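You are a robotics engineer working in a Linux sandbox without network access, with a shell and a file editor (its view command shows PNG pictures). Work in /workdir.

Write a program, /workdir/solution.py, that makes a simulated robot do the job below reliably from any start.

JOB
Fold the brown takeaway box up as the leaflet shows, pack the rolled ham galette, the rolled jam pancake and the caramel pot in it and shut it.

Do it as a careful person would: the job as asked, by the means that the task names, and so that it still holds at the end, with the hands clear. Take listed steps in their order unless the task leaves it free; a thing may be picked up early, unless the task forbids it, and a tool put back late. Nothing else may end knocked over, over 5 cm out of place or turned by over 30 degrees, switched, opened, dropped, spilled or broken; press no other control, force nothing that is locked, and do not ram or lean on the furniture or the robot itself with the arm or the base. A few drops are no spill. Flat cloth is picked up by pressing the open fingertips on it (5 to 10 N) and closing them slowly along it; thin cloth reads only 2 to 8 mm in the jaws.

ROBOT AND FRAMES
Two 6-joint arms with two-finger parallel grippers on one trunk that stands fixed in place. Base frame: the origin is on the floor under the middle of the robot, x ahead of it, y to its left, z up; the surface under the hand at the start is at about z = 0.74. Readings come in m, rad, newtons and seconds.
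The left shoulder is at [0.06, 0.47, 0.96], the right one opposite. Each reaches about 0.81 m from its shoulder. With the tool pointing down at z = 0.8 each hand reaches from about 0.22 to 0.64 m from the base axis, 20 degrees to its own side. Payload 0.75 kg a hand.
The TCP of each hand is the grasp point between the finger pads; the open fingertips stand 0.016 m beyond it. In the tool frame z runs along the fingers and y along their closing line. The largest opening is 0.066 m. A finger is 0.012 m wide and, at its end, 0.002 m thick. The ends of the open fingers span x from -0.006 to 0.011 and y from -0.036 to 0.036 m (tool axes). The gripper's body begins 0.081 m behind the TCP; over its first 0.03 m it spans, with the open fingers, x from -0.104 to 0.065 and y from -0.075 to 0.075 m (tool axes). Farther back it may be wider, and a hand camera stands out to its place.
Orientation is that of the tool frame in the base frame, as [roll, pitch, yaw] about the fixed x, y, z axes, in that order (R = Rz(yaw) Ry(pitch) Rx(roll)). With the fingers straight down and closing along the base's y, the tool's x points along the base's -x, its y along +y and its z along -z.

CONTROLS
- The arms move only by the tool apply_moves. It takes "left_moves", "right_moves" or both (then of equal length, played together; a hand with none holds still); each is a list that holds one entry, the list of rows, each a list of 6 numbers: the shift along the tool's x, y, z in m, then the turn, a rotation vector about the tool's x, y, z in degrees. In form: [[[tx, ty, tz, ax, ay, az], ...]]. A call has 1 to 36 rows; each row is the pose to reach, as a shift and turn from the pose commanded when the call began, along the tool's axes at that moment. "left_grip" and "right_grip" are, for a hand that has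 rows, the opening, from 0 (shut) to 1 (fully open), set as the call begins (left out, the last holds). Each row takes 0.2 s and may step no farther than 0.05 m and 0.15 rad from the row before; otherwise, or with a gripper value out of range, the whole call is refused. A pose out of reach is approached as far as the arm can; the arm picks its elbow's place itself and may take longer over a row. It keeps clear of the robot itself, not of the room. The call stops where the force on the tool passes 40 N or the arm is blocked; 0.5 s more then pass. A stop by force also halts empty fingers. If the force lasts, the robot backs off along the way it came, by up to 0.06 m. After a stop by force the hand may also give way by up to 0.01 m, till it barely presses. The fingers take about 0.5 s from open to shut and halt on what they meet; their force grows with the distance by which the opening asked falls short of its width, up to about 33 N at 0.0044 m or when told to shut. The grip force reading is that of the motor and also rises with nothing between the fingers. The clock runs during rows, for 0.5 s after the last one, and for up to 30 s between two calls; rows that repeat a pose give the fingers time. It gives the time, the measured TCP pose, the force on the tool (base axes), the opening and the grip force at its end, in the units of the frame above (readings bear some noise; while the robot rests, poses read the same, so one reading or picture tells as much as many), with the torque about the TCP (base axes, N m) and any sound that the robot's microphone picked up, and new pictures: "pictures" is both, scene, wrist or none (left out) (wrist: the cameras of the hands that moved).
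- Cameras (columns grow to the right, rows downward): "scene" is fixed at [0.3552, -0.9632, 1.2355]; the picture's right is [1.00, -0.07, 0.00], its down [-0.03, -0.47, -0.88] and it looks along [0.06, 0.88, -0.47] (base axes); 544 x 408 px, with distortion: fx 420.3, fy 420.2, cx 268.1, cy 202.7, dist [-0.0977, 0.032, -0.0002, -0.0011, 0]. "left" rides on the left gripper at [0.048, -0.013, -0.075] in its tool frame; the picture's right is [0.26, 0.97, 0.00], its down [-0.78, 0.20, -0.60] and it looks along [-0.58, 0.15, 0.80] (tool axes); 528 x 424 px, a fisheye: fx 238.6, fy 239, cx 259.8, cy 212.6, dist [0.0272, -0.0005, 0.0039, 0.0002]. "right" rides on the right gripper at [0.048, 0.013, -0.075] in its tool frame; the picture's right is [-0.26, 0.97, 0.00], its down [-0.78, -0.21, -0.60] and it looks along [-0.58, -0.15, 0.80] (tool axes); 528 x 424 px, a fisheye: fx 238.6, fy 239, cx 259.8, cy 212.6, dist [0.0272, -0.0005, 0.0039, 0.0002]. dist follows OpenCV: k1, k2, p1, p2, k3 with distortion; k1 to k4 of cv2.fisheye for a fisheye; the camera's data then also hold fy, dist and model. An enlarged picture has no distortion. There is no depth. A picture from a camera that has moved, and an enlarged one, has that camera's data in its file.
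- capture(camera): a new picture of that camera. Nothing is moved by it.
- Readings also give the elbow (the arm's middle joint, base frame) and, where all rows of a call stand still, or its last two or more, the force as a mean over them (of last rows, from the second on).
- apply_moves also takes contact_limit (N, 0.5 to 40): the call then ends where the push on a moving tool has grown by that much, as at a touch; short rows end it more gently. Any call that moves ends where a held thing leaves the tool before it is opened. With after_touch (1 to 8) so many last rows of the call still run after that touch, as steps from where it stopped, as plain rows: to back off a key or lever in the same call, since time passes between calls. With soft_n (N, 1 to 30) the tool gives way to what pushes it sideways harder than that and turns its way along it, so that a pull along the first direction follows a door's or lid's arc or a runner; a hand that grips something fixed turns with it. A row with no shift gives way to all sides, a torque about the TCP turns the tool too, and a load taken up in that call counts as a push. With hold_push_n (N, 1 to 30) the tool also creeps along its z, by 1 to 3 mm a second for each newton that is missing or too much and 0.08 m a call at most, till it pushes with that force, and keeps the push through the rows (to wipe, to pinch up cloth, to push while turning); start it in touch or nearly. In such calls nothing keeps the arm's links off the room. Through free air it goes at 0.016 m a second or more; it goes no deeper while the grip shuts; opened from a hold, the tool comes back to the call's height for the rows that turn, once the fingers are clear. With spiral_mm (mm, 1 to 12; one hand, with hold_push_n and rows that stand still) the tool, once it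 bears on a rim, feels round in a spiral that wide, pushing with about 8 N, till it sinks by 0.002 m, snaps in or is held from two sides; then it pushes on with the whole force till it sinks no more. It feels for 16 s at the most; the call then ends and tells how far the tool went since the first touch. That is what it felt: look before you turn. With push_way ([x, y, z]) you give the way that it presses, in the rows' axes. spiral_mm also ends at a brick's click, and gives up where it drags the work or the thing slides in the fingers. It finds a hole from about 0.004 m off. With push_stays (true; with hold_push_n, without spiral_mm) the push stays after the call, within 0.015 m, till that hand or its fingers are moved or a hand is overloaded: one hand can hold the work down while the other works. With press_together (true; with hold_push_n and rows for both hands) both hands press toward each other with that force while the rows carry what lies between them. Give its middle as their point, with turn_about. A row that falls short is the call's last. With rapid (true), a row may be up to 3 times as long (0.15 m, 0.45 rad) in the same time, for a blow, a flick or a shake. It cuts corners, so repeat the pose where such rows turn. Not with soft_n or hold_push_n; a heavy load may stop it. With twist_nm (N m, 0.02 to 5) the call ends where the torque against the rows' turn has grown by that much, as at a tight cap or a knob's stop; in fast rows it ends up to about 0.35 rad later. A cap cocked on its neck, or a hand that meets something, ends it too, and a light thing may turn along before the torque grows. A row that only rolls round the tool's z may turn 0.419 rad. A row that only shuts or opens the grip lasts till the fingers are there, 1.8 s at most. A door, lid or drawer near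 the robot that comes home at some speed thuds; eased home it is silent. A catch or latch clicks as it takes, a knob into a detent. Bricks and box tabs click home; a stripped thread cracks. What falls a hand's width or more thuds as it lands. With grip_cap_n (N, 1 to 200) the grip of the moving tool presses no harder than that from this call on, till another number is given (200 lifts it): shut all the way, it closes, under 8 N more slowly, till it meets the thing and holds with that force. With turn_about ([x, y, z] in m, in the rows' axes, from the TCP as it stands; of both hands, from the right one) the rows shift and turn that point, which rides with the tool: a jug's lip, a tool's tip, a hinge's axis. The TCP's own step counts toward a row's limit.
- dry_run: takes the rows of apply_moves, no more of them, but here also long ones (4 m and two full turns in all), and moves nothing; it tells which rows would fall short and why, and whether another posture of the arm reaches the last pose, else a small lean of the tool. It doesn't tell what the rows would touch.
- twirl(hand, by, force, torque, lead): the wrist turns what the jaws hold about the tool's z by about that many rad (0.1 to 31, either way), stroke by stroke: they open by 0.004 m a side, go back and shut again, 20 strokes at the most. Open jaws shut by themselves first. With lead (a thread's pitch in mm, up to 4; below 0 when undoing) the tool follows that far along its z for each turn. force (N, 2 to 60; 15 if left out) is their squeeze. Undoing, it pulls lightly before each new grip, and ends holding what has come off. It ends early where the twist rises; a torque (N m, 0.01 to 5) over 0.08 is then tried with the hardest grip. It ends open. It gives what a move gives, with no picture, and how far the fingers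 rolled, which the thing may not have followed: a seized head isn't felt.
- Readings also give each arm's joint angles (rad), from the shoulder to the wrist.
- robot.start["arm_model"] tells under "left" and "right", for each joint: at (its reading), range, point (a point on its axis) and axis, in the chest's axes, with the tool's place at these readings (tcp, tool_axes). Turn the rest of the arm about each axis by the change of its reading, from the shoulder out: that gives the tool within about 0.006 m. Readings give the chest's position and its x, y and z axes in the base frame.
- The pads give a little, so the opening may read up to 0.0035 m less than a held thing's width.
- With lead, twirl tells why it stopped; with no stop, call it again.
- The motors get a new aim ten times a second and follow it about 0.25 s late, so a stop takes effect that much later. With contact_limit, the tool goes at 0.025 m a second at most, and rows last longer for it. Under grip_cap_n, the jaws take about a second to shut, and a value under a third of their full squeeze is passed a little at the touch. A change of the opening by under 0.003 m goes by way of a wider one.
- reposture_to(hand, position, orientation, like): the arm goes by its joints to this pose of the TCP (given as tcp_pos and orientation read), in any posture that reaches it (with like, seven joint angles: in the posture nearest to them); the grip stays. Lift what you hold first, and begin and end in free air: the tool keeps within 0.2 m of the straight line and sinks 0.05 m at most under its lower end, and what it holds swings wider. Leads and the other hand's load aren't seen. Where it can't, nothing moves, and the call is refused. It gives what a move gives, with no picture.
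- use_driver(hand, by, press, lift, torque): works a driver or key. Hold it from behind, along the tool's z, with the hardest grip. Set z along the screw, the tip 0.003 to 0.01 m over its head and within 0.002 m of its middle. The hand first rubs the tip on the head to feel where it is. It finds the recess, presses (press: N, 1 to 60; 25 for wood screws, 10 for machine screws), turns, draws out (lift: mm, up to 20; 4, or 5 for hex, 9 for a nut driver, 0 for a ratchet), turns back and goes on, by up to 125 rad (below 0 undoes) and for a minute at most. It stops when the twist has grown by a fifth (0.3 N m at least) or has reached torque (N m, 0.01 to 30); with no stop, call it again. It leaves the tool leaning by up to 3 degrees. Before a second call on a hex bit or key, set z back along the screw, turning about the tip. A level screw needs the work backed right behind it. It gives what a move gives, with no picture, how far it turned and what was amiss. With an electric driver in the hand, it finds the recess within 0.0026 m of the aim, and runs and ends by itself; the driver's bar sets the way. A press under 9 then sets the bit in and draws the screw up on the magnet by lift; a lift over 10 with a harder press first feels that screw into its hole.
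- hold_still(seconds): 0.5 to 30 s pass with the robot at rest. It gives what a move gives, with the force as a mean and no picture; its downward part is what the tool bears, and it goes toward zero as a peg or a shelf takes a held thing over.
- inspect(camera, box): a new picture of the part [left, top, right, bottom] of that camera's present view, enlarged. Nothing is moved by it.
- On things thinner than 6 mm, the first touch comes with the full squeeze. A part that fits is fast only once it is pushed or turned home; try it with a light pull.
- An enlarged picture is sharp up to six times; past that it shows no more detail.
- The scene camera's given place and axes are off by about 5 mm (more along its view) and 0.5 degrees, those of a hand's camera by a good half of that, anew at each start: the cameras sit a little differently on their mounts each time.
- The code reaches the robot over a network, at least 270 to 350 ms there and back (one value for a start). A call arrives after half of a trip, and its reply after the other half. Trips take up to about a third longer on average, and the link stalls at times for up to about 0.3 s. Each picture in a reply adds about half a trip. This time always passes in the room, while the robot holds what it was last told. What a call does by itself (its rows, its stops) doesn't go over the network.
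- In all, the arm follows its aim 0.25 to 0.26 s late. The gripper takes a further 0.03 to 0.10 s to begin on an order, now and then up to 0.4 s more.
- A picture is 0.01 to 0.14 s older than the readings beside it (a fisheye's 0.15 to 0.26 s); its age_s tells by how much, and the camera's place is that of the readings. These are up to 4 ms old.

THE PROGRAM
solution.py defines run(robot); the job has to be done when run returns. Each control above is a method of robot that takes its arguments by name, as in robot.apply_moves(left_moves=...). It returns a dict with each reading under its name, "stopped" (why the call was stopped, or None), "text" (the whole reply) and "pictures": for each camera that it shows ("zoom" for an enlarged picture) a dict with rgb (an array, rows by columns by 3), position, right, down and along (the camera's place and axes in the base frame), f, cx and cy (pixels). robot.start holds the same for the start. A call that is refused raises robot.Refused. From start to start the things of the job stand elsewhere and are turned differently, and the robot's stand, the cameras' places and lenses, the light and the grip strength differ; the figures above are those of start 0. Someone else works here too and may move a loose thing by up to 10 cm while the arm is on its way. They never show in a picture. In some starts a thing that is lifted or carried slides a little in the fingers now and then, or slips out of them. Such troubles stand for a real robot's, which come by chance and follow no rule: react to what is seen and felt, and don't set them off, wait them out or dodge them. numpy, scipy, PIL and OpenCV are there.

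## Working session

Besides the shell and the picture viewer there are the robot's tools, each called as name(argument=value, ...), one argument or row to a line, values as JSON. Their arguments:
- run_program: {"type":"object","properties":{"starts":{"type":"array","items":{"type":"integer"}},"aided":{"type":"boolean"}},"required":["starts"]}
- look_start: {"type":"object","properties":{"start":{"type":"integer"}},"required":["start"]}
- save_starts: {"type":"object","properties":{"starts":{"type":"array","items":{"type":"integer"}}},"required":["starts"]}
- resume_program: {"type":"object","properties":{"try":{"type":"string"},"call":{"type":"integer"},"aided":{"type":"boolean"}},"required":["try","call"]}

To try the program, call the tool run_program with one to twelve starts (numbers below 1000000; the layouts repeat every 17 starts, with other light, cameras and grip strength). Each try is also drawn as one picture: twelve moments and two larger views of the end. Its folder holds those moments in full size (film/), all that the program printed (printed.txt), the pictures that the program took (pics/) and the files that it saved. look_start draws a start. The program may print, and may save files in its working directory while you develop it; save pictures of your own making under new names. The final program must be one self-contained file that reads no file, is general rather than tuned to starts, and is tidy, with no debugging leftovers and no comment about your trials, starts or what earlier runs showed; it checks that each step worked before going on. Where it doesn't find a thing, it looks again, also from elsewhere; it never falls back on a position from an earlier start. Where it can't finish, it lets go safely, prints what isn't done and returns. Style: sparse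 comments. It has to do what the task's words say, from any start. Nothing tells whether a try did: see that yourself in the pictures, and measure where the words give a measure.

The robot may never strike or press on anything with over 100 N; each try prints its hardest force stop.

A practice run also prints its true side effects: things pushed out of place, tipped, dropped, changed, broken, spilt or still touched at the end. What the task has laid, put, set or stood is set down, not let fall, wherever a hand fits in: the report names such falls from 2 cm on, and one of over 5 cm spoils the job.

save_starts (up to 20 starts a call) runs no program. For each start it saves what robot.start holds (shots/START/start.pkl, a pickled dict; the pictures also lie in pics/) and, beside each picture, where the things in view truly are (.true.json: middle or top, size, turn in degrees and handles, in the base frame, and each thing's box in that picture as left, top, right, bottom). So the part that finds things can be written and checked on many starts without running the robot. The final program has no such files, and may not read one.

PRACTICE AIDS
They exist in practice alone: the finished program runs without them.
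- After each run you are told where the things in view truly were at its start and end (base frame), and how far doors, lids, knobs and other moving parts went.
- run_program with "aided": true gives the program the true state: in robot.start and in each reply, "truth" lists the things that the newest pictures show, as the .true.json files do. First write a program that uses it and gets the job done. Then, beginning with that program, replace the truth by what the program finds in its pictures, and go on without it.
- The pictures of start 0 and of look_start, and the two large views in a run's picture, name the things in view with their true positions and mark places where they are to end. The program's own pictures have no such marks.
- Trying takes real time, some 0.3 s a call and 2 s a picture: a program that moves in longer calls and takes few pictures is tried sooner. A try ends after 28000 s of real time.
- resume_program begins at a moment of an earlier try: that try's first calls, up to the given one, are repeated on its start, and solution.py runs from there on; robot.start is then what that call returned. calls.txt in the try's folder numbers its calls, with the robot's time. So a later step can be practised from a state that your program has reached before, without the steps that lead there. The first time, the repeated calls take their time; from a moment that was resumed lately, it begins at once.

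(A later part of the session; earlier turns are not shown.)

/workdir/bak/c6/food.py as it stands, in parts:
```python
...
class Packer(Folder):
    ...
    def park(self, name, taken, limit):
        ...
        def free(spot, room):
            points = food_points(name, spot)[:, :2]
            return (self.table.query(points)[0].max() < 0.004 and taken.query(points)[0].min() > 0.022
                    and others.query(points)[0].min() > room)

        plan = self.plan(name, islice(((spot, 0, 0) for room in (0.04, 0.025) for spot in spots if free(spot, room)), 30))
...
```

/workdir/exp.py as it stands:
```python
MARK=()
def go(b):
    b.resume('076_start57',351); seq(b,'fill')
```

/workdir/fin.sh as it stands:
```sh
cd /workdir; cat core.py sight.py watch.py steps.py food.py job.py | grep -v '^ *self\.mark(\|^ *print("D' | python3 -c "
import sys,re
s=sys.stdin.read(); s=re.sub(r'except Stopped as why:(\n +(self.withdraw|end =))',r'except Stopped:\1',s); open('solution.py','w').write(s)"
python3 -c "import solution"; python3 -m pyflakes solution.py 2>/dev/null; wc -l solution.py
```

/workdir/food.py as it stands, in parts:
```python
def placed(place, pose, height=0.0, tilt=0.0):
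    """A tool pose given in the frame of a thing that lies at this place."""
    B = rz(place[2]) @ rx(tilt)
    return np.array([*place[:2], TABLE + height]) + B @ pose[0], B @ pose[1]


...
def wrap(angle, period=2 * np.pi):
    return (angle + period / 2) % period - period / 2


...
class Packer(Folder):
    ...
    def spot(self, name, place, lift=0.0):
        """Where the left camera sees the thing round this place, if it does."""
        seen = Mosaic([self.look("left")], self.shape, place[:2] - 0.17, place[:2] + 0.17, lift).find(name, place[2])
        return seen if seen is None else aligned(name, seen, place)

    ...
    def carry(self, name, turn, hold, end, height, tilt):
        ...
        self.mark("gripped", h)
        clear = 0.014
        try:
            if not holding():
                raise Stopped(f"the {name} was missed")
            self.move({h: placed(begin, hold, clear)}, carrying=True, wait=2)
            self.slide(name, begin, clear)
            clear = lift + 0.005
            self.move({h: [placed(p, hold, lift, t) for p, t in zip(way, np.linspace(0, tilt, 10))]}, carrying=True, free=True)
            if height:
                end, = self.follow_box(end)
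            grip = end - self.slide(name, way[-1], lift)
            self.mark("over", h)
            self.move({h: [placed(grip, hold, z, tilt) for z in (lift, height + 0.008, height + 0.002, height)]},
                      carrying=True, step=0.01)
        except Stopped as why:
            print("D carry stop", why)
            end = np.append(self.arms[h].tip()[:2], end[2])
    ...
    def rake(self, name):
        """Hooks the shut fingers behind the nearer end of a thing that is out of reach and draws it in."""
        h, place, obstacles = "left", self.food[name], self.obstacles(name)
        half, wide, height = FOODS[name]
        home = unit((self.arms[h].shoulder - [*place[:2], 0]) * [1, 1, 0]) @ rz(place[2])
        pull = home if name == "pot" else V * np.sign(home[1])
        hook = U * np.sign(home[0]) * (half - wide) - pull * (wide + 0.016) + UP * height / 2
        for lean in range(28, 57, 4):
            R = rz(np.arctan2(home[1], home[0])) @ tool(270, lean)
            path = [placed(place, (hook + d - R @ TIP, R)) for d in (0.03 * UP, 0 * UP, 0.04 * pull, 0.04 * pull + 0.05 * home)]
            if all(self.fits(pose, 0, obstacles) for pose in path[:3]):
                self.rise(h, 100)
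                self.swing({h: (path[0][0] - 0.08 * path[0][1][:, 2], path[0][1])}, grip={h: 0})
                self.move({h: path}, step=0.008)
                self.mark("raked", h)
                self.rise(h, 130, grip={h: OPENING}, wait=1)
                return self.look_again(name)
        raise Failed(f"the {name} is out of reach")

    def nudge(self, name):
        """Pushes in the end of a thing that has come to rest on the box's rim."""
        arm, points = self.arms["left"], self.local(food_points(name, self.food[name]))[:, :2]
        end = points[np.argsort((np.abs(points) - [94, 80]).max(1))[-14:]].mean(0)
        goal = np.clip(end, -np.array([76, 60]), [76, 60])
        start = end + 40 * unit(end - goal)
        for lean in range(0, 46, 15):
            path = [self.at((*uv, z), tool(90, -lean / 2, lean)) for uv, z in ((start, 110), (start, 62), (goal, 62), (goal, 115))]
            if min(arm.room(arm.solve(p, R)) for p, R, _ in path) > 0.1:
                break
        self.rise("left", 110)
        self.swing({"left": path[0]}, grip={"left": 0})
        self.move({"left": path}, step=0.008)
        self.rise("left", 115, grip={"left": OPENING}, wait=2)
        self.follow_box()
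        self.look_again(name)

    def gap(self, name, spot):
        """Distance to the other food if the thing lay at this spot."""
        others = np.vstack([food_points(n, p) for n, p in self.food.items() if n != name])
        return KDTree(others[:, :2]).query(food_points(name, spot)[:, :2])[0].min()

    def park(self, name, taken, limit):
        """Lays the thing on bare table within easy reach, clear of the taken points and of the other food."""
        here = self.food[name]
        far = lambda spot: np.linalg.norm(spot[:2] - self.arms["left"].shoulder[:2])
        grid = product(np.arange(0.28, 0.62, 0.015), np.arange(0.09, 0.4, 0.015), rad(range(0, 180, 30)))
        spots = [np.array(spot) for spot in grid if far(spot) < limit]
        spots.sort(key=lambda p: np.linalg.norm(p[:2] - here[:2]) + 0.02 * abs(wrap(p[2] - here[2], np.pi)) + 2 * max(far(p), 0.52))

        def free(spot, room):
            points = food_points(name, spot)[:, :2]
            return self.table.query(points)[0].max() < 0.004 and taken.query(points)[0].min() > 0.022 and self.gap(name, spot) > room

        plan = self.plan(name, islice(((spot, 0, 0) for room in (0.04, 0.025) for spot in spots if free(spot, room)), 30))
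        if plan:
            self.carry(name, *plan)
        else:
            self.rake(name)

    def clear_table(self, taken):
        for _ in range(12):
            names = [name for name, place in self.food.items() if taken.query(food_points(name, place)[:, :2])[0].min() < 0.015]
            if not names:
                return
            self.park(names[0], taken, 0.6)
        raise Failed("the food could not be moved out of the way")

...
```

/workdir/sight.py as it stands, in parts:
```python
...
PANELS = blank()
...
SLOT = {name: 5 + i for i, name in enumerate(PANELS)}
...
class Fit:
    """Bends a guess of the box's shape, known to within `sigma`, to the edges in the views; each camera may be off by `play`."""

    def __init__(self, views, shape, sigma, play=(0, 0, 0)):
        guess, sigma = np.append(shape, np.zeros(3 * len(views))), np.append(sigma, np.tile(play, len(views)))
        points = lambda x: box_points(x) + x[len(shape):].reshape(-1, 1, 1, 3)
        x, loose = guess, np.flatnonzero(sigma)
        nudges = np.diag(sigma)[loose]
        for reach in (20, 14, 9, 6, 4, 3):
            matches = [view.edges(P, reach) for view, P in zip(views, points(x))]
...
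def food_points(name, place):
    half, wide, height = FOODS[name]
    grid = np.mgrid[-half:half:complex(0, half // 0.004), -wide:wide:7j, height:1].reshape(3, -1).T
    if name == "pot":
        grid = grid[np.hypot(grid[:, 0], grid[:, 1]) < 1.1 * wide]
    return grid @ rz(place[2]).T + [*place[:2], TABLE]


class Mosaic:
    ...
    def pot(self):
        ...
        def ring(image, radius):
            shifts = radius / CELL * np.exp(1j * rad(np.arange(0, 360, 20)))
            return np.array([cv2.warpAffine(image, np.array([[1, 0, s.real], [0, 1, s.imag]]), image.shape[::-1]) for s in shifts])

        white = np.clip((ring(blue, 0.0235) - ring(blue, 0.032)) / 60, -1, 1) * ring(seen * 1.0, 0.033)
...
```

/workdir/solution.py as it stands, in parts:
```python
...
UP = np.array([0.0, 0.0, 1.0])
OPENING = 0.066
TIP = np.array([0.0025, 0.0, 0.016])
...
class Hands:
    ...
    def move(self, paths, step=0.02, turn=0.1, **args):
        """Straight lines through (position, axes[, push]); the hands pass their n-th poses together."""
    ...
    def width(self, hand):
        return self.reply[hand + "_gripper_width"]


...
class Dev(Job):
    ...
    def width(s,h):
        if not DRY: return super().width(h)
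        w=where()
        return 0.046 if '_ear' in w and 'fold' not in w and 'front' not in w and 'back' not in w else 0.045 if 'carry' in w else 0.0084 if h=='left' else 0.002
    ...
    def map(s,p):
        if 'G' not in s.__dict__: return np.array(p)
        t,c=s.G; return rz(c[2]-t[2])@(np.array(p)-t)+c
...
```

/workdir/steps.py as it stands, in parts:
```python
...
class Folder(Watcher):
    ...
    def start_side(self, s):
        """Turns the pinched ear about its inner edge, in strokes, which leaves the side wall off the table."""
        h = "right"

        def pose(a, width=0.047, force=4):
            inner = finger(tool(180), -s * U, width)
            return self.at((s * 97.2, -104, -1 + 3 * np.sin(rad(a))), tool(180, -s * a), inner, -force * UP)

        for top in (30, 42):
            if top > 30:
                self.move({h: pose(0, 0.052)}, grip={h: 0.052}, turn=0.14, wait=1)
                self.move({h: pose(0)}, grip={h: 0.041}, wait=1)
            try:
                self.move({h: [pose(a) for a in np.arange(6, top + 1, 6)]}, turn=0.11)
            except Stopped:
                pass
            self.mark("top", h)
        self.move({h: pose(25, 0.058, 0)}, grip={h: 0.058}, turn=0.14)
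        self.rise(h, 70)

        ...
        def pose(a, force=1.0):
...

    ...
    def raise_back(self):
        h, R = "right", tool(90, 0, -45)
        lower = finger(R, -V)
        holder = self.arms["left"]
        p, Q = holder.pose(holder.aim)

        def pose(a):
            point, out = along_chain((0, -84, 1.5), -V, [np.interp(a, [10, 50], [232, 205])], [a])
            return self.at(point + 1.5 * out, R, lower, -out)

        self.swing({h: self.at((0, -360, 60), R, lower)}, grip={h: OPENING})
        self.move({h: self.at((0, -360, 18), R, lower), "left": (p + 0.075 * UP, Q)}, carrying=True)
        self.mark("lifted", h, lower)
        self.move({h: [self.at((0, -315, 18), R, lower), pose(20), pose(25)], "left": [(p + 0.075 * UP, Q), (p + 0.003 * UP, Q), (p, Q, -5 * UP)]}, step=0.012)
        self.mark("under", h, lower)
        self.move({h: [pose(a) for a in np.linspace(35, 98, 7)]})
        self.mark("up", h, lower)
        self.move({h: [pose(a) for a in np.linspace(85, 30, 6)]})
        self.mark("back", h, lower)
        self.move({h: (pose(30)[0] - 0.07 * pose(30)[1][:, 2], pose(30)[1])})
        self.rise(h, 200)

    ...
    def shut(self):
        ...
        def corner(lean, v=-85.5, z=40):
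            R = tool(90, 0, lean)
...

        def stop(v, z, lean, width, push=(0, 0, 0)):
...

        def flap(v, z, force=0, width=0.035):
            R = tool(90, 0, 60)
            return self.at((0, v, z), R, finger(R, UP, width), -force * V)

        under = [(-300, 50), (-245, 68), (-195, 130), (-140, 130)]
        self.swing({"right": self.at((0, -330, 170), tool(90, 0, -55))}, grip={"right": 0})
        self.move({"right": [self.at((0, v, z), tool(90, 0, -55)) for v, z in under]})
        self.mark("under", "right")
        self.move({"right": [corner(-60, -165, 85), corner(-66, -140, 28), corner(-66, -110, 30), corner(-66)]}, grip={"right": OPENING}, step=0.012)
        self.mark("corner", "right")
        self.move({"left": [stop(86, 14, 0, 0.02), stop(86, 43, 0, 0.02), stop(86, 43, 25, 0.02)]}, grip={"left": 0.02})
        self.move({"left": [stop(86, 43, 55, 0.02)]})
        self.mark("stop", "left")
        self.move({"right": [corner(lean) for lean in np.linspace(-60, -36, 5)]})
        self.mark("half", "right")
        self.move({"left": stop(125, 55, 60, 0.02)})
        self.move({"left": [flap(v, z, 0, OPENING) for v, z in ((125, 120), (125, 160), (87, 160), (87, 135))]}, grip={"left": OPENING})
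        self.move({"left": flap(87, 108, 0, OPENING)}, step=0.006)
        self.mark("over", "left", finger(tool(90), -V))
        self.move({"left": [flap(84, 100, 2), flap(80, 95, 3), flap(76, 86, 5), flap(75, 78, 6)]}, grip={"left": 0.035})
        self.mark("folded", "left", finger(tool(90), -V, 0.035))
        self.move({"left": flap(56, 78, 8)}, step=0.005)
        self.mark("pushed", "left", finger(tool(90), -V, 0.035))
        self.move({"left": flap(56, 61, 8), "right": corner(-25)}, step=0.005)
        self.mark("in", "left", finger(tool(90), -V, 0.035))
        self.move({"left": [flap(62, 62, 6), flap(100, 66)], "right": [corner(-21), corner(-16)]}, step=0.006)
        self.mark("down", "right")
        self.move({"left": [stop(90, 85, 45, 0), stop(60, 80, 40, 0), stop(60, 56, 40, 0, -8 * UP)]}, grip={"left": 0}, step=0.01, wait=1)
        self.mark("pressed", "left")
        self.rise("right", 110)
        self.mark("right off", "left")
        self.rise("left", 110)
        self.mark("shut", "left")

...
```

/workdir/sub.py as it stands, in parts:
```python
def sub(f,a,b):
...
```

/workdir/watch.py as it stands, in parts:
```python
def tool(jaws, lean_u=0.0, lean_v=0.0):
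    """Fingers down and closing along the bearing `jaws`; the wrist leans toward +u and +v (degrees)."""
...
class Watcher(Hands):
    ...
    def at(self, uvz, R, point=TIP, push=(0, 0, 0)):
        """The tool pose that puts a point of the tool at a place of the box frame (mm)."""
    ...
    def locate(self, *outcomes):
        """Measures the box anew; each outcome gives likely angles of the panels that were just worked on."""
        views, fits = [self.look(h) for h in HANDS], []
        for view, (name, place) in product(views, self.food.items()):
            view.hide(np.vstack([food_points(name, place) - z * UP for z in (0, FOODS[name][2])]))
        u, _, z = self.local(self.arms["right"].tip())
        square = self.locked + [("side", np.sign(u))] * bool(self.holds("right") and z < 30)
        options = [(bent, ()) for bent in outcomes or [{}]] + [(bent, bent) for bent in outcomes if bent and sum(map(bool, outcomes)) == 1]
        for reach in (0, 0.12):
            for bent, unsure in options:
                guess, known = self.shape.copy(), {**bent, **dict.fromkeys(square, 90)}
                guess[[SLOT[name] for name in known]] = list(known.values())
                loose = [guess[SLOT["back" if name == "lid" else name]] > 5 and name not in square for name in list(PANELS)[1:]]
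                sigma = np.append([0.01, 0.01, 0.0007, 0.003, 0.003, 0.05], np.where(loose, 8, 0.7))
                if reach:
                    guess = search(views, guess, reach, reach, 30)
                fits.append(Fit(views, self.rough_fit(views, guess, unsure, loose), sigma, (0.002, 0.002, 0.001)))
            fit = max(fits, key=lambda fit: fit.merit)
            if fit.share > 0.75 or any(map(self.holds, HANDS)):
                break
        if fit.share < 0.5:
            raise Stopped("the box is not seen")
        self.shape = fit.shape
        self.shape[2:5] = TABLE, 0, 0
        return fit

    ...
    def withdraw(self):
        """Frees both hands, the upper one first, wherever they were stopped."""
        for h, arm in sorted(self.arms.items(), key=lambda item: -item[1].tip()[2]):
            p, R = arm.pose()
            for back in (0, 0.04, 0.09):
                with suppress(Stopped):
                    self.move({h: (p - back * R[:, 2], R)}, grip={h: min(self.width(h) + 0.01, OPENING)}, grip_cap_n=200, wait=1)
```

```bash
cd /workdir && printf 'MARK=()\ndef go(b):\n    seq(b); print("D lid",b.angle("back"),b.angle("lid"),b.clicks)\n' > exp.py && mkdir -p bak/c9 && cp core.py sight.py watch.py steps.py food.py job.py bak/c9/ && sh fin.sh && awk 'length>130{print FILENAME": "FNR": "length}' solution.py; grep -n 'mark\|print(\|as why' solution.py; cat s.sh; cat o.sh; cat dev.py | head -80
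```

```text
1665 solution.py
solution.py: 620: 131
solution.py: 759: 139
solution.py: 1065: 159
solution.py: 1146: 149
solution.py: 1151: 136
solution.py: 1157: 138
solution.py: 1383: 131
solution.py: 1404: 132
solution.py: 1408: 133
1661:            print("The inner wall's tabs were not heard to click home.")
1662:    except (Failed, robot.Refused) as why:
1663:        print(f"Gave up: {why}. Not done: {', '.join(dict(stages))}.")
# one-paragraph summary per start of a run
cd /workdir; for d in runs/$1*; do echo "== $d"; grep -h 'stop\|EXC\|heard\|False\|rake\|sweep\|D lid\|REFUS\|LOST' $d/out.txt | grep -v '!!\|seat_front heard: click, click' | sed 's/  */ /g' | cut -c1-120 | tr '\n' '|'; echo; grep -h '^L' $d/out.txt | sed 's/@.*//; s/^L[0-9]* //' | tr -d '\n' | sed 's/  */ /g'; echo; done
for d in /workdir/runs/$1*; do echo $d; grep -v '!!\|^D \[\|held$' $d/out.txt | sed "s/'//g; s/  */ /g; s/\. / /g; s/-0 /0 /g; s/\[[^]]*\]$//" | cut -c1-200 | tail -${2:-500} | sed -z 's/\n=/ =/g'; done
import pickle, copy, os, re, time, traceback
np.set_printoptions(precision=4,suppress=True,linewidth=170,legacy='1.25')
SHORT={'front wall':'F','wall top':'T','inner wall':'I','right side':'Sn','left side':'Sp','right front ear':'EFn','left front ear':'EFp','back wall':'B','right back ear':'EBn','left back ear':'EBp','lid':'L','right lid wing':'Wn','left lid wing':'Wp','lid flap':'K'}
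KEY={'F':'front','T':'rim','I':'inner','B':'back','L':'lid','K':'tuck','Sn':('side',-1),'Sp':('side',1),'Wn':('wing',-1),'Wp':('wing',1),'EFn':('ear',-1,1),'EFp':('ear',1,1),'EBn':('ear',-1,-1),'EBp':('ear',1,-1)}
FOODN={'rolled ham galette':'galette','rolled jam pancake':'pancake','caramel pot':'pot'}
def angles(r):
    return {SHORT[x['name'][19:]]:round(x['now']) for x in r.get('truth') or [] if x['name'][19:] in SHORT}
def foods(r):
    return {FOODN[x['name']]:(*x['centre'],x['yaw'],x['tilt']) for x in r.get('truth') or [] if x['name'] in FOODN}
def true_box(r):
    T={x['name'][19:]:x for x in r.get('truth') or [] if x['name'].startswith('brown')}
    ref={'':(0,0),'front wall':(0,84),'right side':(-94,0),'left side':(94,0),'back wall':(0,-84)}
    ks=[k for k in ref if k in T]
    if len(ks)<2: return None
    A=np.array([complex(*ref[k]) for k in ks])*1e-3;B=np.array([complex(*T[k]['pivot' if k else 'centre'][:2]) for k in ks])
    a=np.angle(((B-B.mean())*np.conj(A-A.mean())).sum()); c=B.mean()-A.mean()*np.exp(1j*a)
    return np.array([c.real,c.imag,a])
def where(): return '/'.join([f.name for f in traceback.extract_stack() if f.name not in('move','swing','play','run','<module>','settle','where','send','call','go','look','dry','main','rise','locate','mark','seq','<lambda>','<listcomp>','anchor','_run_code','_run_module_as_main')][-2:])
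class Dev(Job):
    def __init__(s,robot):
        super().__init__(robot); s.tbox=true_box(robot.start); s.n=0; s.ang=angles(robot.start); s.tfood=foods(robot.start); s.shown={}
        s.log=[(0,'start',{},robot.start,None,None)]; s.scene=robot.start.get('pictures',{}).get('scene')
    def state(s):
        if DRY: return
        x=copy.deepcopy(({h:a.__dict__ for h,a in s.arms.items()},{k:v for k,v in s.__dict__.items() if k not in('robot','arms','log','reply','scene','views','table') and not callable(v)}))
        x[1]['table']=s.__dict__.get('table'); return x
    def call(s,name,**k):
        try: r=super().call(name,**k); s.n+=1
        except Exception as e: print('REFUSED',s.n,name,repr(e)[:200]); raise
        b=true_box(r)
        if b is not None: s.tbox=s.map(b)
        s.ang.update(angles(r)); s.tfood.update({k:s.mapf(f) for k,f in foods(r).items()})
        s.log.append((s.n,name,k,{a:b for a,b in r.items() if a!='pictures' or name!='inspect'},s.state(),where()))
        for l in r['text'].split('\n'):
            if 'out of reach' in l or not re.match(r'(left|right|chest|time|stops so far|[0-9.]+ times|$|taken|[Aa] new|[Nn]ew pic)',l): print('   >>',s.n,where().split('/')[-1],'held' if 'held thing' in l else l[:100])
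        return r
    def play(s,rows,**k):
        n=max(map(len,rows.values())); g=k.get('grip') or {}; m={}
        for i in range(n):
            Q={h:rows[h][min(i,len(rows[h])-1)][0] if h in rows else a.aim for h,a in s.arms.items()}
            Bs={h:a.balls(Q[h],max(a.width,g.get(h,0))) for h,a in s.arms.items()}
            A,B=Bs.values(); c={'arms':(np.linalg.norm(A[:,None,:3]-B[:,:3],axis=2)-A[:,None,3]-B[:,3]).min()}
            for h in rows:
                A=Bs[h]; c[h[0]+'table']=(A[42:,2]-A[42:,3]).min()-0.743
                c[h[0]+'plat']=(np.hypot(np.maximum(A[:,0]-0.18,0),np.maximum(np.abs(A[:,2]-0.80)-0.03,0))-A[:,3]).min()
                c[h[0]+'room']=s.arms[h].room(Q[h])/4
            m={k_:min(v,m.get(k_,9)) for k_,v in c.items()}
        bad={k_:int(v*1e3) for k_,v in m.items() if v<(0.012 if 'room' not in k_ else 0.03)}
        if bad: print('  !!',s.n+1,where(),bad)
        if DRY and min(v for k_,v in m.items() if 'room' in k_)<0:
            for h in rows: print('     q',h,min((q for q,_ in rows[h]),key=s.arms[h].room).round(2)); s.arms[h].room=lambda q:1
            r=super().play(rows,**k)
            for h in rows: del s.arms[h].room
            return r
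        return super().play(rows,**k)
    def resume(s,d,n):
        L=pickle.load(open(f'/workdir/runs/{d}/log.pkl','rb')); e=[x for x in L if x[0]==n][-1]
        [s.arms[h].__dict__.update(e[4][0][h]) for h in HANDS]; s.__dict__.update(e[4][1]); s.log=[L[0]]; s.scene=L[0][3]['pictures']['scene']
        if DRY: s.robot.r={k:v for k,v in e[3].items() if k!='truth'}
        s.anchor()
    def mark(s,tag,h=None,pt=TIP,at=(0,0,60),rad=0.17):
        if MARK is True or any(m in where() for m in MARK): s.zoom(at,rad,tag=(tag,s.reply[h+'_gripper_width']) if h else tag,h=h,pt=pt)
    def point(s,tag=''):
        s.log.append((s.n,'point',{},{k:v for k,v in s.reply.items() if k!='pictures'},s.state(),tag)); print('=%d'%s.n,tag)
    def save(s): pickle.dump(s.log,open('log.pkl','wb'))
    def tip(s,h,pt=TIP):
        p,R=s.arms[h].pose(); return np.round(rz(s.tbox[2]).T@(p+R@pt-[*s.tbox[:2],0.74])*1e3,1)
    def changed(s):
        o={k:v for k,v in s.ang.items() if abs(v-s.shown.get(k,0))>2}; s.shown.update(o); return ' '.join('%s%d'%kv for kv in o.items())
    def zoom(s,uvz=(0,0,30),rad=0.2,tag='',h=None,pt=TIP):
        if DRY: return
        c=s.scene; d=s.at(uvz,np.eye(3),np.zeros(3))[0]-c['position']; z=d@c['along']
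        u=d@c['right']/z*c['f']+c['cx']; v=d@c['down']/z*c['f']+c['cy']; k=rad/z*c['f']
        r=s.call('inspect',camera='scene',box=[int(max(0,u-k)),int(max(0,v-k*.75)),int(min(544,u+k)),int(min(408,v+k*.75))])
        im=r['pictures']['zoom']['rgb'][:,:,::-1].copy(); cv2.putText(im,str(tag),(3,35),0,0.6,(0,255,0),2); cv2.imwrite('z%03d.png'%s.n,im)
        print('#%d'%s.n,tag,s.changed(),'box',np.round(s.tbox*[1e3,1e3,57.3],1),*((s.tip(h,pt),s.reply[h+'_ft_force']) if h else ()))
    def survey(s):
        v=s.calibration_views() if DRY else super().survey()
        s.gauge()
        for x in v if not DRY else (): x.p,x.R=x.place()
```

```bash
cd /workdir && cat sub.py; awk 'length>125{print FILENAME": "FNR": "length}' core.py sight.py watch.py steps.py food.py job.py; sed -n 80,172p dev.py
```

```text
def sub(f,a,b):
    s=open(f).read(); assert s.count(a)==1,(f,a,s.count(a)); open(f,'w').write(s.replace(a,b))
sight.py: 169: 129
sight.py: 304: 126
sight.py: 317: 131
sight.py: 321: 126
watch.py: 132: 139
watch.py: 137: 128
watch.py: 200: 129
steps.py: 255: 159
steps.py: 348: 149
steps.py: 356: 136
steps.py: 367: 138
food.py: 169: 127
food.py: 199: 128
food.py: 216: 131
food.py: 237: 132
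food.py: 241: 133
food.py: 251: 128
job.py: 209: 126
        for x in v if not DRY else (): x.p,x.R=x.place()
        return v
    def locate(s,*outcomes):
        if DRY:
            for k,a in (outcomes or [{}])[0].items(): s.shape[SLOT[k]]=a
            return
        before=s.shape.copy(); f=None
        try: f=super().locate(*outcomes)
        finally:
            s.log.append((s.n,'locate',dict(hands=HANDS,bent=outcomes,before=before,tbox=s.tbox,ang=dict(s.ang)),{k:v for k,v in s.reply.items() if k!='pictures'},s.state(),where()))
            e=rz(-s.tbox[2])@(s.box-s.tbox)*[1e3,1e3,57.3]; now={**angles(s.log[-3][3]),**angles(s.log[-2][3])}
            off={k:(round(s.shape[SLOT[KEY[k]]]),a) for k,a in now.items() if abs(s.shape[SLOT[KEY[k]]]-a)>(12 if k[0] in 'EIT' else 7)}
            ch=s.changed()
            if ch or off or not f or f.share<0.85 or np.abs(e*[1,1,2.5]).max()>2: print('L%d'%s.n,ch,'@%d %d %.0f'%tuple(s.tbox*[1e3,1e3,57.3]),'e %.0f %.0f %.1f'%tuple(e),'%d %.2f'%(f.hit.sum(),f.share) if f and f.share<0.9 else '' if f else 'LOST',off or '')
        return f
    def width(s,h):
        if not DRY: return super().width(h)
        w=where()
        return 0.046 if '_ear' in w and 'fold' not in w and 'front' not in w and 'back' not in w else 0.045 if 'carry' in w else 0.0084 if h=='left' else 0.002
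    def holds(s,h):
        return super().holds(h) and (not DRY or any(f.name=='take_flap' for f in traceback.extract_stack()) or s.arms[h].tip(s.arms[h].aim)[2]<0.77 and np.abs(s.local(s.arms[h].tip(s.arms[h].aim))).max()>70)
    def find_food(s,names,views=()):
        if not DRY:
            n=s.n; r=super().find_food(names,views); print('FF%d-%d'%(n,s.n),*[(aligned(k,f,[0,0,rad(s.tfood[k][3])])*[1e3,1e3,57.3]-np.array(s.tfood[k])[[0,1,3]]*[1e3,1e3,1]).round().astype(int) for k,f in s.food.items()],'.'); return r
        if s.food: return
        s.food={k:np.array([f[0],f[1],rad(f[3])]) for k,f in s.tfood.items()}
        class M:
            xy=np.moveaxis(np.mgrid[0.16:0.8:CELL,-0.3:0.56:CELL],0,-1)
            def bare(f): return M.xy[...,1]<s.tbox[1]+0.5
        return M
    def look_again(s,name,*hands):
        if DRY: return True
        r=super().look_again(name,*hands); t=s.tfood[name]; e=s.food[name]-[t[0],t[1],rad(t[3])]
        print('F%d'%s.n,name,'true',np.round(np.array(t)*[1e3,1e3,1e3,1,1]).astype(int),'uv',np.round(rz(-s.tbox[2])[:2,:2]@(t[:2]-s.tbox[:2])*1e3),'err %d %d %d'%(e[0]*1e3,e[1]*1e3,np.degrees(wrap(e[2],np.pi))*(name!='pot')),r); return r
    def carry(s,name,turn,hold,end,height,tilt):
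        print('D carry',name,np.round(s.food[name]*[1e3,1e3,57.3]),'->',np.round(end*[1e3,1e3,57.3]),'lean %d off %d'%(np.degrees(np.arccos(-hold[1][2,2])),(hold[0]+hold[1]@TIP)[0]*1e3),'cpu %d'%time.process_time())
        super().carry(name,turn,hold,end,height,tilt)
    def spot(s,name,place,lift=0.0):
        if DRY: return place
        seen=super().spot(name,place,lift); t=s.tfood[name]; B=rz(-place[2])
        if 'look_again' not in where(): print('S%d'%s.n,name[:3],'lift %d'%(lift*1e3),'seen',None if seen is None else (B@(seen-place)*[1e3,1e3,57]).round().astype(int),'true',(B[:2,:2]@(t[:2]-place[:2])*1e3).round().astype(int),'z %.0f tilt %d'%((t[2]-TABLE-lift)*1e3,t[4]))
        return seen
    def rake(s,name):
        print('D rake',name); super().rake(name)
        if DRY:
            p=s.food[name]; home=(s.arms['left'].shoulder-[*p[:2],0])@rz(p[2]); s.food[name]=p+rz(p[2])@V*np.sign(home[1])*0.012+UP*0.5*np.sign(home[0]*home[1])
    def sweep_blank(s,goal):
        print('D sweep',s.box); super().sweep_blank(goal)
        if DRY: s.box=s.box+goal*0.5
    def gauge(s):
        """maps the truth into the calibrated frame (diagnostics only)"""
        if DRY or 'G' in s.__dict__: return
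        print('gauge',*np.round((s.tbox-s.box)*[1e3,1e3,57.3],1)); s.G=s.tbox,s.box; s.tbox=s.box; s.tfood={k:s.mapf(f) for k,f in s.tfood.items()}
    def map(s,p):
        if 'G' not in s.__dict__: return np.array(p)
        t,c=s.G; return rz(c[2]-t[2])@(np.array(p)-t)+c
    def mapf(s,f):
        p=s.map([f[0],f[1],rad(f[3])]); return p[0],p[1],f[2],np.degrees(p[2]),f[4]
MARK=();HELP=True
DRY=bool(os.environ.get('DRY'))
class Fake:
    def __init__(s,n):
        import json
        s.start=pickle.load(open(f'/workdir/shots/{n}/start.pkl','rb')); s.r=dict(s.start)
        s.start['truth']=sum((json.load(open(f'/workdir/shots/{n}/pics/000_{c}.true.json'))['things'] for c in('scene','left','right')),[])
    def __getattr__(s,name):
        def f(**k):
            s.r=dict(s.r,stopped=None,text='time'); s.r['time']+=1+0.2*max(len(k.get(h+'_moves',[[]])[0]) for h in HANDS)
            for h,a in s.b.arms.items():
                p,R=a.chain(a.aim)[:2]; s.r[h+'_tcp_pos']=p; s.r[h+'_orientation']=Rotation.from_matrix(R).as_euler('xyz'); s.r[h+'_gripper_width']=0.045 if k.get('grip_cap_n')==12 else a.width; s.r[h+'_ft_force']=s.r[h+'_ft_torque']=[0,0,0]
            return s.r
        return f
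NAMES='set up,far side,near side,far front ear,near front ear,front wall,inner wall,far back ear,near back ear,back wall,far wing,near wing,tuck,fill,close'.split(',')
def seq(b,first='set up',last=''):
    on=False
    for name,(_,f) in zip(NAMES,b.stages()):
        on|=name==first
        if on: b.attempt(f); b.point(name)
        if name==last: break
def dry():
    global search,View
    View=lambda *a: None
    for n in eval(os.environ['DRY']):
        print('D start',n); r=Fake(n); r.b=b=Dev(r)
        search=lambda *a: np.r_[b.tbox[:2],TABLE,0,0,b.tbox[2],np.zeros(14)]
        go(b); print('D time',round(r.r['time']))
def run(robot):
    b=Dev(robot)
    import contextlib
    with open('out.txt','w',buffering=1) as f, contextlib.redirect_stdout(f):
        try: go(b)
        except Exception as e: print('EXC',b.n,repr(e),[f.name+':'+f.line[:60] for f in traceback.extract_tb(e.__traceback__) if f.name not in('run','move','play','call','_answer','go','send')])
        finally: b.save()
```

```bash
cd /workdir && cat > /tmp/e.py <<'EOF'
import sys; sys.path.insert(0,'/workdir')
from sub import sub
sub('sight.py','''            return np.array([cv2.warpAffine(image, np.array([[1, 0, s.real], [0, 1, s.imag]]), image.shape[::-1]) for s in shifts])
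''','''            moves = [np.array([[1, 0, s.real], [0, 1, s.imag]]) for s in shifts]
            return np.array([cv2.warpAffine(image, M, image.shape[::-1]) for M in moves])
''')
sub('sight.py','''    """Bends a guess of the box's shape, known to within `sigma`, to the edges in the views; each camera may be off by `play`."""''',
'''    """Bends a guess of the box's shape, good to `sigma`, to the edges in the views; each camera may be off by `play`."""''')
sub('watch.py','''        options = [(bent, ()) for bent in outcomes or [{}]] + [(bent, bent) for bent in outcomes if bent and sum(map(bool, outcomes)) == 1]
''','''        options = [(bent, ()) for bent in outcomes or [{}]]
        options += [(bent, bent) for bent in outcomes if bent and sum(map(bool, outcomes)) == 1]
''')
sub('watch.py','''                loose = [guess[SLOT["back" if name == "lid" else name]] > 5 and name not in square for name in list(PANELS)[1:]]
''','''                loose = [guess[SLOT["back" if n == "lid" else n]] > 5 and n not in square for n in list(PANELS)[1:]]
''')
sub('watch.py','''                with suppress(Stopped):
                    self.move({h: (p - back * R[:, 2], R)}, grip={h: min(self.width(h) + 0.01, OPENING)}, grip_cap_n=200, wait=1)''',
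'''                width = min(self.width(h) + 0.01, OPENING)
                with suppress(Stopped):
                    self.move({h: (p - back * R[:, 2], R)}, grip={h: width}, grip_cap_n=200, wait=1)''')
sub('steps.py','''pose(20), pose(25)], "left": [(p + 0.075''','''pose(20), pose(25)],
                   "left": [(p + 0.075''')
sub('steps.py','''corner(-66)]}, grip={"right": OPENING}, step=0.012)''','''corner(-66)]},
                  grip={"right": OPENING}, step=0.012)''')
sub('steps.py','''        self.move({"left": [flap(v, z, 0, OPENING) for v, z in ((125, 120), (125, 160), (87, 160), (87, 135))]}, grip={"left": OPENING})
''','''        over = [(125, 120), (125, 160), (87, 160), (87, 135)]
        self.move({"left": [flap(v, z, 0, OPENING) for v, z in over]}, grip={"left": OPENING})
''')
sub('steps.py','''stop(60, 56, 40, 0, -8 * UP)]}, grip={"left": 0}''','''stop(60, 56, 40, 0, -8 * UP)]},
                  grip={"left": 0}''')
sub('food.py','''            self.move({h: [placed(p, hold, lift, t) for p, t in zip(way, np.linspace(0, tilt, 10))]}, carrying=True, free=True)
''','''            path = [placed(p, hold, lift, t) for p, t in zip(way, np.linspace(0, tilt, 10))]
            self.move({h: path}, carrying=True, free=True)
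''')
sub('food.py','''            path = [placed(place, (hook + d - R @ TIP, R)) for d in (0.03 * UP, 0 * UP, 0.04 * pull, 0.04 * pull + 0.05 * home)]
''','''            path = [placed(place, (hook + d - R @ TIP, R)) for d in stroke]
''')
sub('food.py','''        for lean in range(28, 57, 4):
''','''        stroke = 0.03 * UP, 0 * UP, 0.04 * pull, 0.04 * pull + 0.05 * home
        for lean in range(28, 57, 4):
''')
sub('food.py','''        for lean in range(0, 46, 15):
            path = [self.at((*uv, z), tool(90, -lean / 2, lean)) for uv, z in ((start, 110), (start, 62), (goal, 62), (goal, 115))]
''','''        stroke = (*start, 110), (*start, 62), (*goal, 62), (*goal, 115)
        for lean in range(0, 46, 15):
            path = [self.at(p, tool(90, -lean / 2, lean)) for p in stroke]
''')
sub('food.py','''        spots.sort(key=lambda p: np.linalg.norm(p[:2] - here[:2]) + 0.02 * abs(wrap(p[2] - here[2], np.pi)) + 2 * max(far(p), 0.52))
''','''        effort = lambda spot: np.linalg.norm(spot[:2] - here[:2]) + 0.02 * abs(wrap(spot[2] - here[2], np.pi))
        spots.sort(key=lambda spot: effort(spot) + 2 * max(far(spot), 0.52))
''')
sub('food.py','''            return self.table.query(points)[0].max() < 0.004 and taken.query(points)[0].min() > 0.022 and self.gap(name, spot) > room
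''','''            return (self.table.query(points)[0].max() < 0.004 and taken.query(points)[0].min() > 0.022
                    and self.gap(name, spot) > room)
''')
sub('food.py','''            names = [name for name, place in self.food.items() if taken.query(food_points(name, place)[:, :2])[0].min() < 0.015]
''','''            names = [n for n, place in self.food.items() if taken.query(food_points(n, place)[:, :2])[0].min() < 0.015]
''')
sub('steps.py','''            try:
                self.move({h: [pose(a) for a in np.arange(6, top + 1, 6)]}, turn=0.11)
            except Stopped:
                pass
''','''            with suppress(Stopped):
                self.move({h: [pose(a) for a in np.arange(6, top + 1, 6)]}, turn=0.11)
''')
EOF
python3 /tmp/e.py && sh mk.sh "[12]" && sh fin.sh && awk 'length>126{print FILENAME": "FNR": "length}' solution.py
```

```text
D start 12
D carry galette [539. 119.  26.] -> [520. 210. 270.] lean 7 off 0 cpu 1
D carry pot [336. 225. 149.] -> [340. 240. 300.] lean 0 off 0 cpu 1
  !! 113 fold/fold_ear {'arms': 10}
  !! 121 fold/raise_front {'ltable': 11}
D carry galette [520. 210. 270.] -> [416. -34. 450.] lean 24 off -2 cpu 2
D carry pancake [425. 163. -98.] -> [314. -34.  90.] lean 7 off 0 cpu 3
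D carry pot [340. 240. 300.] -> [365. -30. 540.] lean 15 off -1 cpu 3
D lid 90.0 90.0 0
D time 911
1675 solution.py
```

run_program(
  starts=[85,86,87,88,89,90,91,92,93,94],
  aided=false,
)

```text
start 85: the program ran to its end; ended at 1040 s after 476 calls; force stops 0; side effects: none; picture: runs/080_start85/film.png
truly, at the start (base frame, m): brown takeaway box middle [0.346, -0.168, 0.741], turned 171.0 degrees; rolled ham galette middle [0.456, 0.086, 0.752], turned -9.0 degrees; brown takeaway box inside top [0.346, -0.169, 0.743], turned 171.0 degrees; rolled jam pancake middle [0.381, 0.211, 0.752], turned 70.0 degrees; caramel pot middle [0.271, 0.222, 0.749], turned -9.0 degrees; brown takeaway box front wall middle [0.363, -0.058, 0.741], turned to -0.0 degrees (shut 90.0, open 0.0); brown takeaway box right side middle [0.227, -0.15, 0.741], turned to 0.0 degrees (shut 90.0, open 0.0); brown takeaway box wall top middle [0.367, -0.029, 0.741], turned to -0.0 degrees (shut 90.0, open 0.0); brown takeaway box right front ear middle [0.244, -0.041, 0.741], turned to -0.0 degrees (shut 90.0, open 0.0); brown takeaway box back wall middle [0.33, -0.277, 0.741], turned to -0.0 degrees (shut 90.0, open 0.0); brown takeaway box inner wall middle [0.372, 0.0, 0.741], turned to -0.0 degrees (shut 90.0, open 0.0); brown takeaway box left side middle [0.466, -0.186, 0.741], turned to 0.0 degrees (shut 90.0, open 0.0); brown takeaway box left front ear middle [0.482, -0.077, 0.741], turned to -0.0 degrees (shut 90.0, open 0.0); brown takeaway box right back ear middle [0.211, -0.258, 0.741], turned to 0.0 degrees (shut 90.0, open 0.0); brown takeaway box left back ear middle [0.449, -0.295, 0.741], turned to 0.0 degrees (shut 90.0, open 0.0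); brown takeaway box lid middle [0.314, -0.382, 0.741], turned to 0.0 degrees (shut 90.0, open 0.0)
truly, at the end (base frame, m): brown takeaway box middle [0.375, -0.036, 0.741], turned 180.0 degrees; brown takeaway box wall top middle [0.375, 0.045, 0.795], turned to 89.4 degrees (shut 90.0, open 0.0); brown takeaway box right front ear middle [0.31, 0.045, 0.768], turned to 89.6 degrees (shut 90.0, open 0.0); brown takeaway box right lid wing middle [0.286, -0.038, 0.771], turned to 92.9 degrees (shut 90.0, open 0.0); brown takeaway box lid middle [0.375, -0.041, 0.792], turned to 91.9 degrees (shut 90.0, open 0.0); brown takeaway box right side middle [0.28, -0.035, 0.768], turned to 89.4 degrees (shut 90.0, open 0.0); brown takeaway box lid flap middle [0.375, 0.038, 0.767], turned to 86.9 degrees (shut 90.0, open 0.0); brown takeaway box inner wall middle [0.375, 0.042, 0.768], turned to 91.1 degrees (shut 90.0, open 0.0); brown takeaway box front wall middle [0.375, 0.048, 0.768], turned to 89.5 degrees (shut 90.0, open 0.0); brown takeaway box right back ear middle [0.309, -0.116, 0.768], turned to 89.6 degrees (shut 90.0, open 0.0); brown takeaway box back wall middle [0.374, -0.12, 0.768], turned to 90.0 degrees (shut 90.0, open 0.0); brown takeaway box left side middle [0.469, -0.037, 0.768], turned to 89.4 degrees (shut 90.0, open 0.0); box leaflet middle [0.725, -0.267, 0.873], turned -83.0 degrees
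truly, parts that move: brown takeaway box front wall turns from 90 (shut) to 0 (open) degrees: -0 at the start, -0 to 90.6 on the way, 89.5 at the end; brown takeaway box right side turns from 90 (shut) to 0 (open) degrees: 0 at the start, 0 to 134.1 on the way, 89.4 at the end; brown takeaway box wall top turns from 90 (shut) to 0 (open) degrees: -0 at the start, -0 to 97.1 on the way, 89.4 at the end; brown takeaway box right front ear turns from 90 (shut) to 0 (open) degrees: -0 at the start, -0.1 to 164.1 on the way, 89.6 at the end; brown takeaway box back wall turns from 90 (shut) to 0 (open) degrees: -0 at the start, -0.9 to 90.5 on the way, 90 at the end; brown takeaway box inner wall turns from 90 (shut) to 0 (open) degrees: -0 at the start, -0 to 108.8 on the way, 91.1 at the end; brown takeaway box left side turns from 90 (shut) to 0 (open) degrees: 0 at the start, -0.1 to 135.6 on the way, 89.4 at the end; brown takeaway box left front ear turns from 90 (shut) to 0 (open) degrees: -0 at the start, -1.8 to 135.6 on the way, 89.6 at the end

start 86: the program ran to its end; ended at 917 s after 421 calls; force stops 0; side effects: none; picture: runs/080_start86/film.png
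truly, at the start (base frame, m): brown takeaway box middle [0.379, -0.057, 0.741], turned -148.0 degrees; rolled ham galette middle [0.552, 0.289, 0.752], turned 124.0 degrees; brown takeaway box inside top [0.38, -0.058, 0.743], turned -148.0 degrees; rolled jam pancake middle [0.321, 0.334, 0.752], turned 142.0 degrees; caramel pot middle [0.342, 0.217, 0.749], turned -123.0 degrees; brown takeaway box front wall middle [0.32, 0.037, 0.741], turned to -0.0 degrees (shut 90.0, open 0.0); brown takeaway box wall top middle [0.304, 0.062, 0.741], turned to -0.0 degrees (shut 90.0, open 0.0); brown takeaway box right front ear middle [0.218, -0.028, 0.741], turned to -0.0 degrees (shut 90.0, open 0.0); brown takeaway box inner wall middle [0.288, 0.087, 0.741], turned to -0.0 degrees (shut 90.0, open 0.0); brown takeaway box right side middle [0.277, -0.121, 0.741], turned to 0.0 degrees (shut 90.0, open 0.0); brown takeaway box left front ear middle [0.422, 0.101, 0.741], turned to -0.0 degrees (shut 90.0, open 0.0); brown takeaway box left side middle [0.481, 0.008, 0.741], turned to 0.0 degrees (shut 90.0, open 0.0); brown takeaway box back wall middle [0.438, -0.15, 0.741], turned to -0.0 degrees (shut 90.0, open 0.0); brown takeaway box right back ear middle [0.336, -0.214, 0.741], turned to 0.0 degrees (shut 90.0, open 0.0); brown takeaway box left back ear middle [0.54, -0.085, 0.741], turned to 0.0 degrees (shut 90.0, open 0.0); brown takeaway box lid middle [0.495, -0.239, 0.741], turned to 0.0 degrees (shut 90.0, open 0.0)
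truly, at the end (base frame, m): brown takeaway box wall top middle [0.371, 0.05, 0.795], turned to 90.4 degrees (shut 90.0, open 0.0); brown takeaway box right lid wing middle [0.283, -0.034, 0.771], turned to 94.2 degrees (shut 90.0, open 0.0); brown takeaway box lid middle [0.371, -0.036, 0.792], turned to 92.3 degrees (shut 90.0, open 0.0); brown takeaway box right side middle [0.277, -0.031, 0.768], turned to 89.5 degrees (shut 90.0, open 0.0); brown takeaway box inner wall middle [0.371, 0.047, 0.768], turned to 90.1 degrees (shut 90.0, open 0.0); brown takeaway box lid flap middle [0.371, 0.044, 0.767], turned to 86.5 degrees (shut 90.0, open 0.0); brown takeaway box front wall middle [0.371, 0.054, 0.768], turned to 89.5 degrees (shut 90.0, open 0.0); brown takeaway box right back ear middle [0.307, -0.112, 0.768], turned to 89.7 degrees (shut 90.0, open 0.0); brown takeaway box back wall middle [0.372, -0.115, 0.768], turned to 89.8 degrees (shut 90.0, open 0.0); brown takeaway box left side middle [0.466, -0.03, 0.768], turned to 89.5 degrees (shut 90.0, open 0.0); box leaflet middle [0.741, -0.185, 0.873], turned -84.0 degrees
truly, parts that move: brown takeaway box front wall turns from 90 (shut) to 0 (open) degrees: -0 at the start, -0 to 90.7 on the way, 89.5 at the end; brown takeaway box wall top turns from 90 (shut) to 0 (open) degrees: -0 at the start, -0 to 96.4 on the way, 90.4 at the end; brown takeaway box right front ear turns from 90 (shut) to 0 (open) degrees: -0 at the start, -0 to 163.5 on the way, 89.6 at the end; brown takeaway box inner wall turns from 90 (shut) to 0 (open) degrees: -0 at the start, -0 to 109.5 on the way, 90.1 at the end; brown takeaway box right side turns from 90 (shut) to 0 (open) degrees: 0 at the start, 0 to 129.4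 on the way, 89.5 at the end; brown takeaway box left front ear turns from 90 (shut) to 0 (open) degrees: -0 at the start, -2.8 to 135 on the way, 89.6 at the end; brown takeaway box left side turns from 90 (shut) to 0 (open) degrees: 0 at the start, 0 to 136.2 on the way, 89.5 at the end; brown takeaway box back wall turns from 90 (shut) to 0 (open) degrees: -0 at the start, -0.5 to 90.5 on the way, 89.8 at the end

start 87: the program ran to its end; ended at 887 s after 406 calls; force stops 0; side effects: none; picture: runs/080_start87/film.png
truly, at the start (base frame, m): brown takeaway box middle [0.387, -0.111, 0.741], turned 173.0 degrees; rolled ham galette middle [0.627, 0.096, 0.752], turned -46.0 degrees; brown takeaway box inside top [0.386, -0.112, 0.743], turned 173.0 degrees; rolled jam pancake middle [0.46, 0.161, 0.752], turned 18.0 degrees; caramel pot middle [0.311, 0.138, 0.749], turned 36.0 degrees; brown takeaway box right side middle [0.267, -0.095, 0.741], turned to -0.0 degrees (shut 90.0, open 0.0); brown takeaway box inner wall middle [0.408, 0.058, 0.741], turned to -0.0 degrees (shut 90.0, open 0.0); brown takeaway box front wall middle [0.401, -0.001, 0.741], turned to -0.0 degrees (shut 90.0, open 0.0); brown takeaway box right front ear middle [0.281, 0.014, 0.741], turned to -0.0 degrees (shut 90.0, open 0.0); brown takeaway box back wall middle [0.373, -0.221, 0.741], turned to -0.0 degrees (shut 90.0, open 0.0); brown takeaway box right back ear middle [0.253, -0.205, 0.741], turned to 0.0 degrees (shut 90.0, open 0.0); brown takeaway box wall top middle [0.404, 0.029, 0.741], turned to -0.0 degrees (shut 90.0, open 0.0); brown takeaway box left side middle [0.506, -0.126, 0.741], turned to 0.0 degrees (shut 90.0, open 0.0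); brown takeaway box left front ear middle [0.52, -0.017, 0.741], turned to -0.0 degrees (shut 90.0, open 0.0); brown takeaway box left back ear middle [0.492, -0.235, 0.741], turned to 0.0 degrees (shut 90.0, open 0.0); brown takeaway box lid middle [0.359, -0.325, 0.741], turned to 0.0 degrees (shut 90.0, open 0.0)
truly, at the end (base frame, m): brown takeaway box middle [0.372, -0.037, 0.741], turned 179.0 degrees; brown takeaway box wall top middle [0.374, 0.044, 0.795], turned to 89.9 degrees (shut 90.0, open 0.0); brown takeaway box right front ear middle [0.309, 0.046, 0.768], turned to 89.6 degrees (shut 90.0, open 0.0); brown takeaway box right lid wing middle [0.285, -0.037, 0.772], turned to 95.3 degrees (shut 90.0, open 0.0); brown takeaway box lid middle [0.372, -0.042, 0.792], turned to 92.4 degrees (shut 90.0, open 0.0); brown takeaway box right side middle [0.278, -0.035, 0.768], turned to 89.5 degrees (shut 90.0, open 0.0); brown takeaway box lid flap middle [0.374, 0.037, 0.768], turned to 87.0 degrees (shut 90.0, open 0.0); brown takeaway box inner wall middle [0.374, 0.041, 0.768], turned to 90.0 degrees (shut 90.0, open 0.0); brown takeaway box front wall middle [0.374, 0.048, 0.768], turned to 89.5 degrees (shut 90.0, open 0.0); brown takeaway box right back ear middle [0.306, -0.116, 0.768], turned to 89.6 degrees (shut 90.0, open 0.0); brown takeaway box back wall middle [0.37, -0.121, 0.768], turned to 89.4 degrees (shut 90.0, open 0.0); brown takeaway box left side middle [0.466, -0.039, 0.768], turned to 89.5 degrees (shut 90.0, open 0.0); box leaflet middle [0.716, -0.375, 0.873], turned -95.0 degrees
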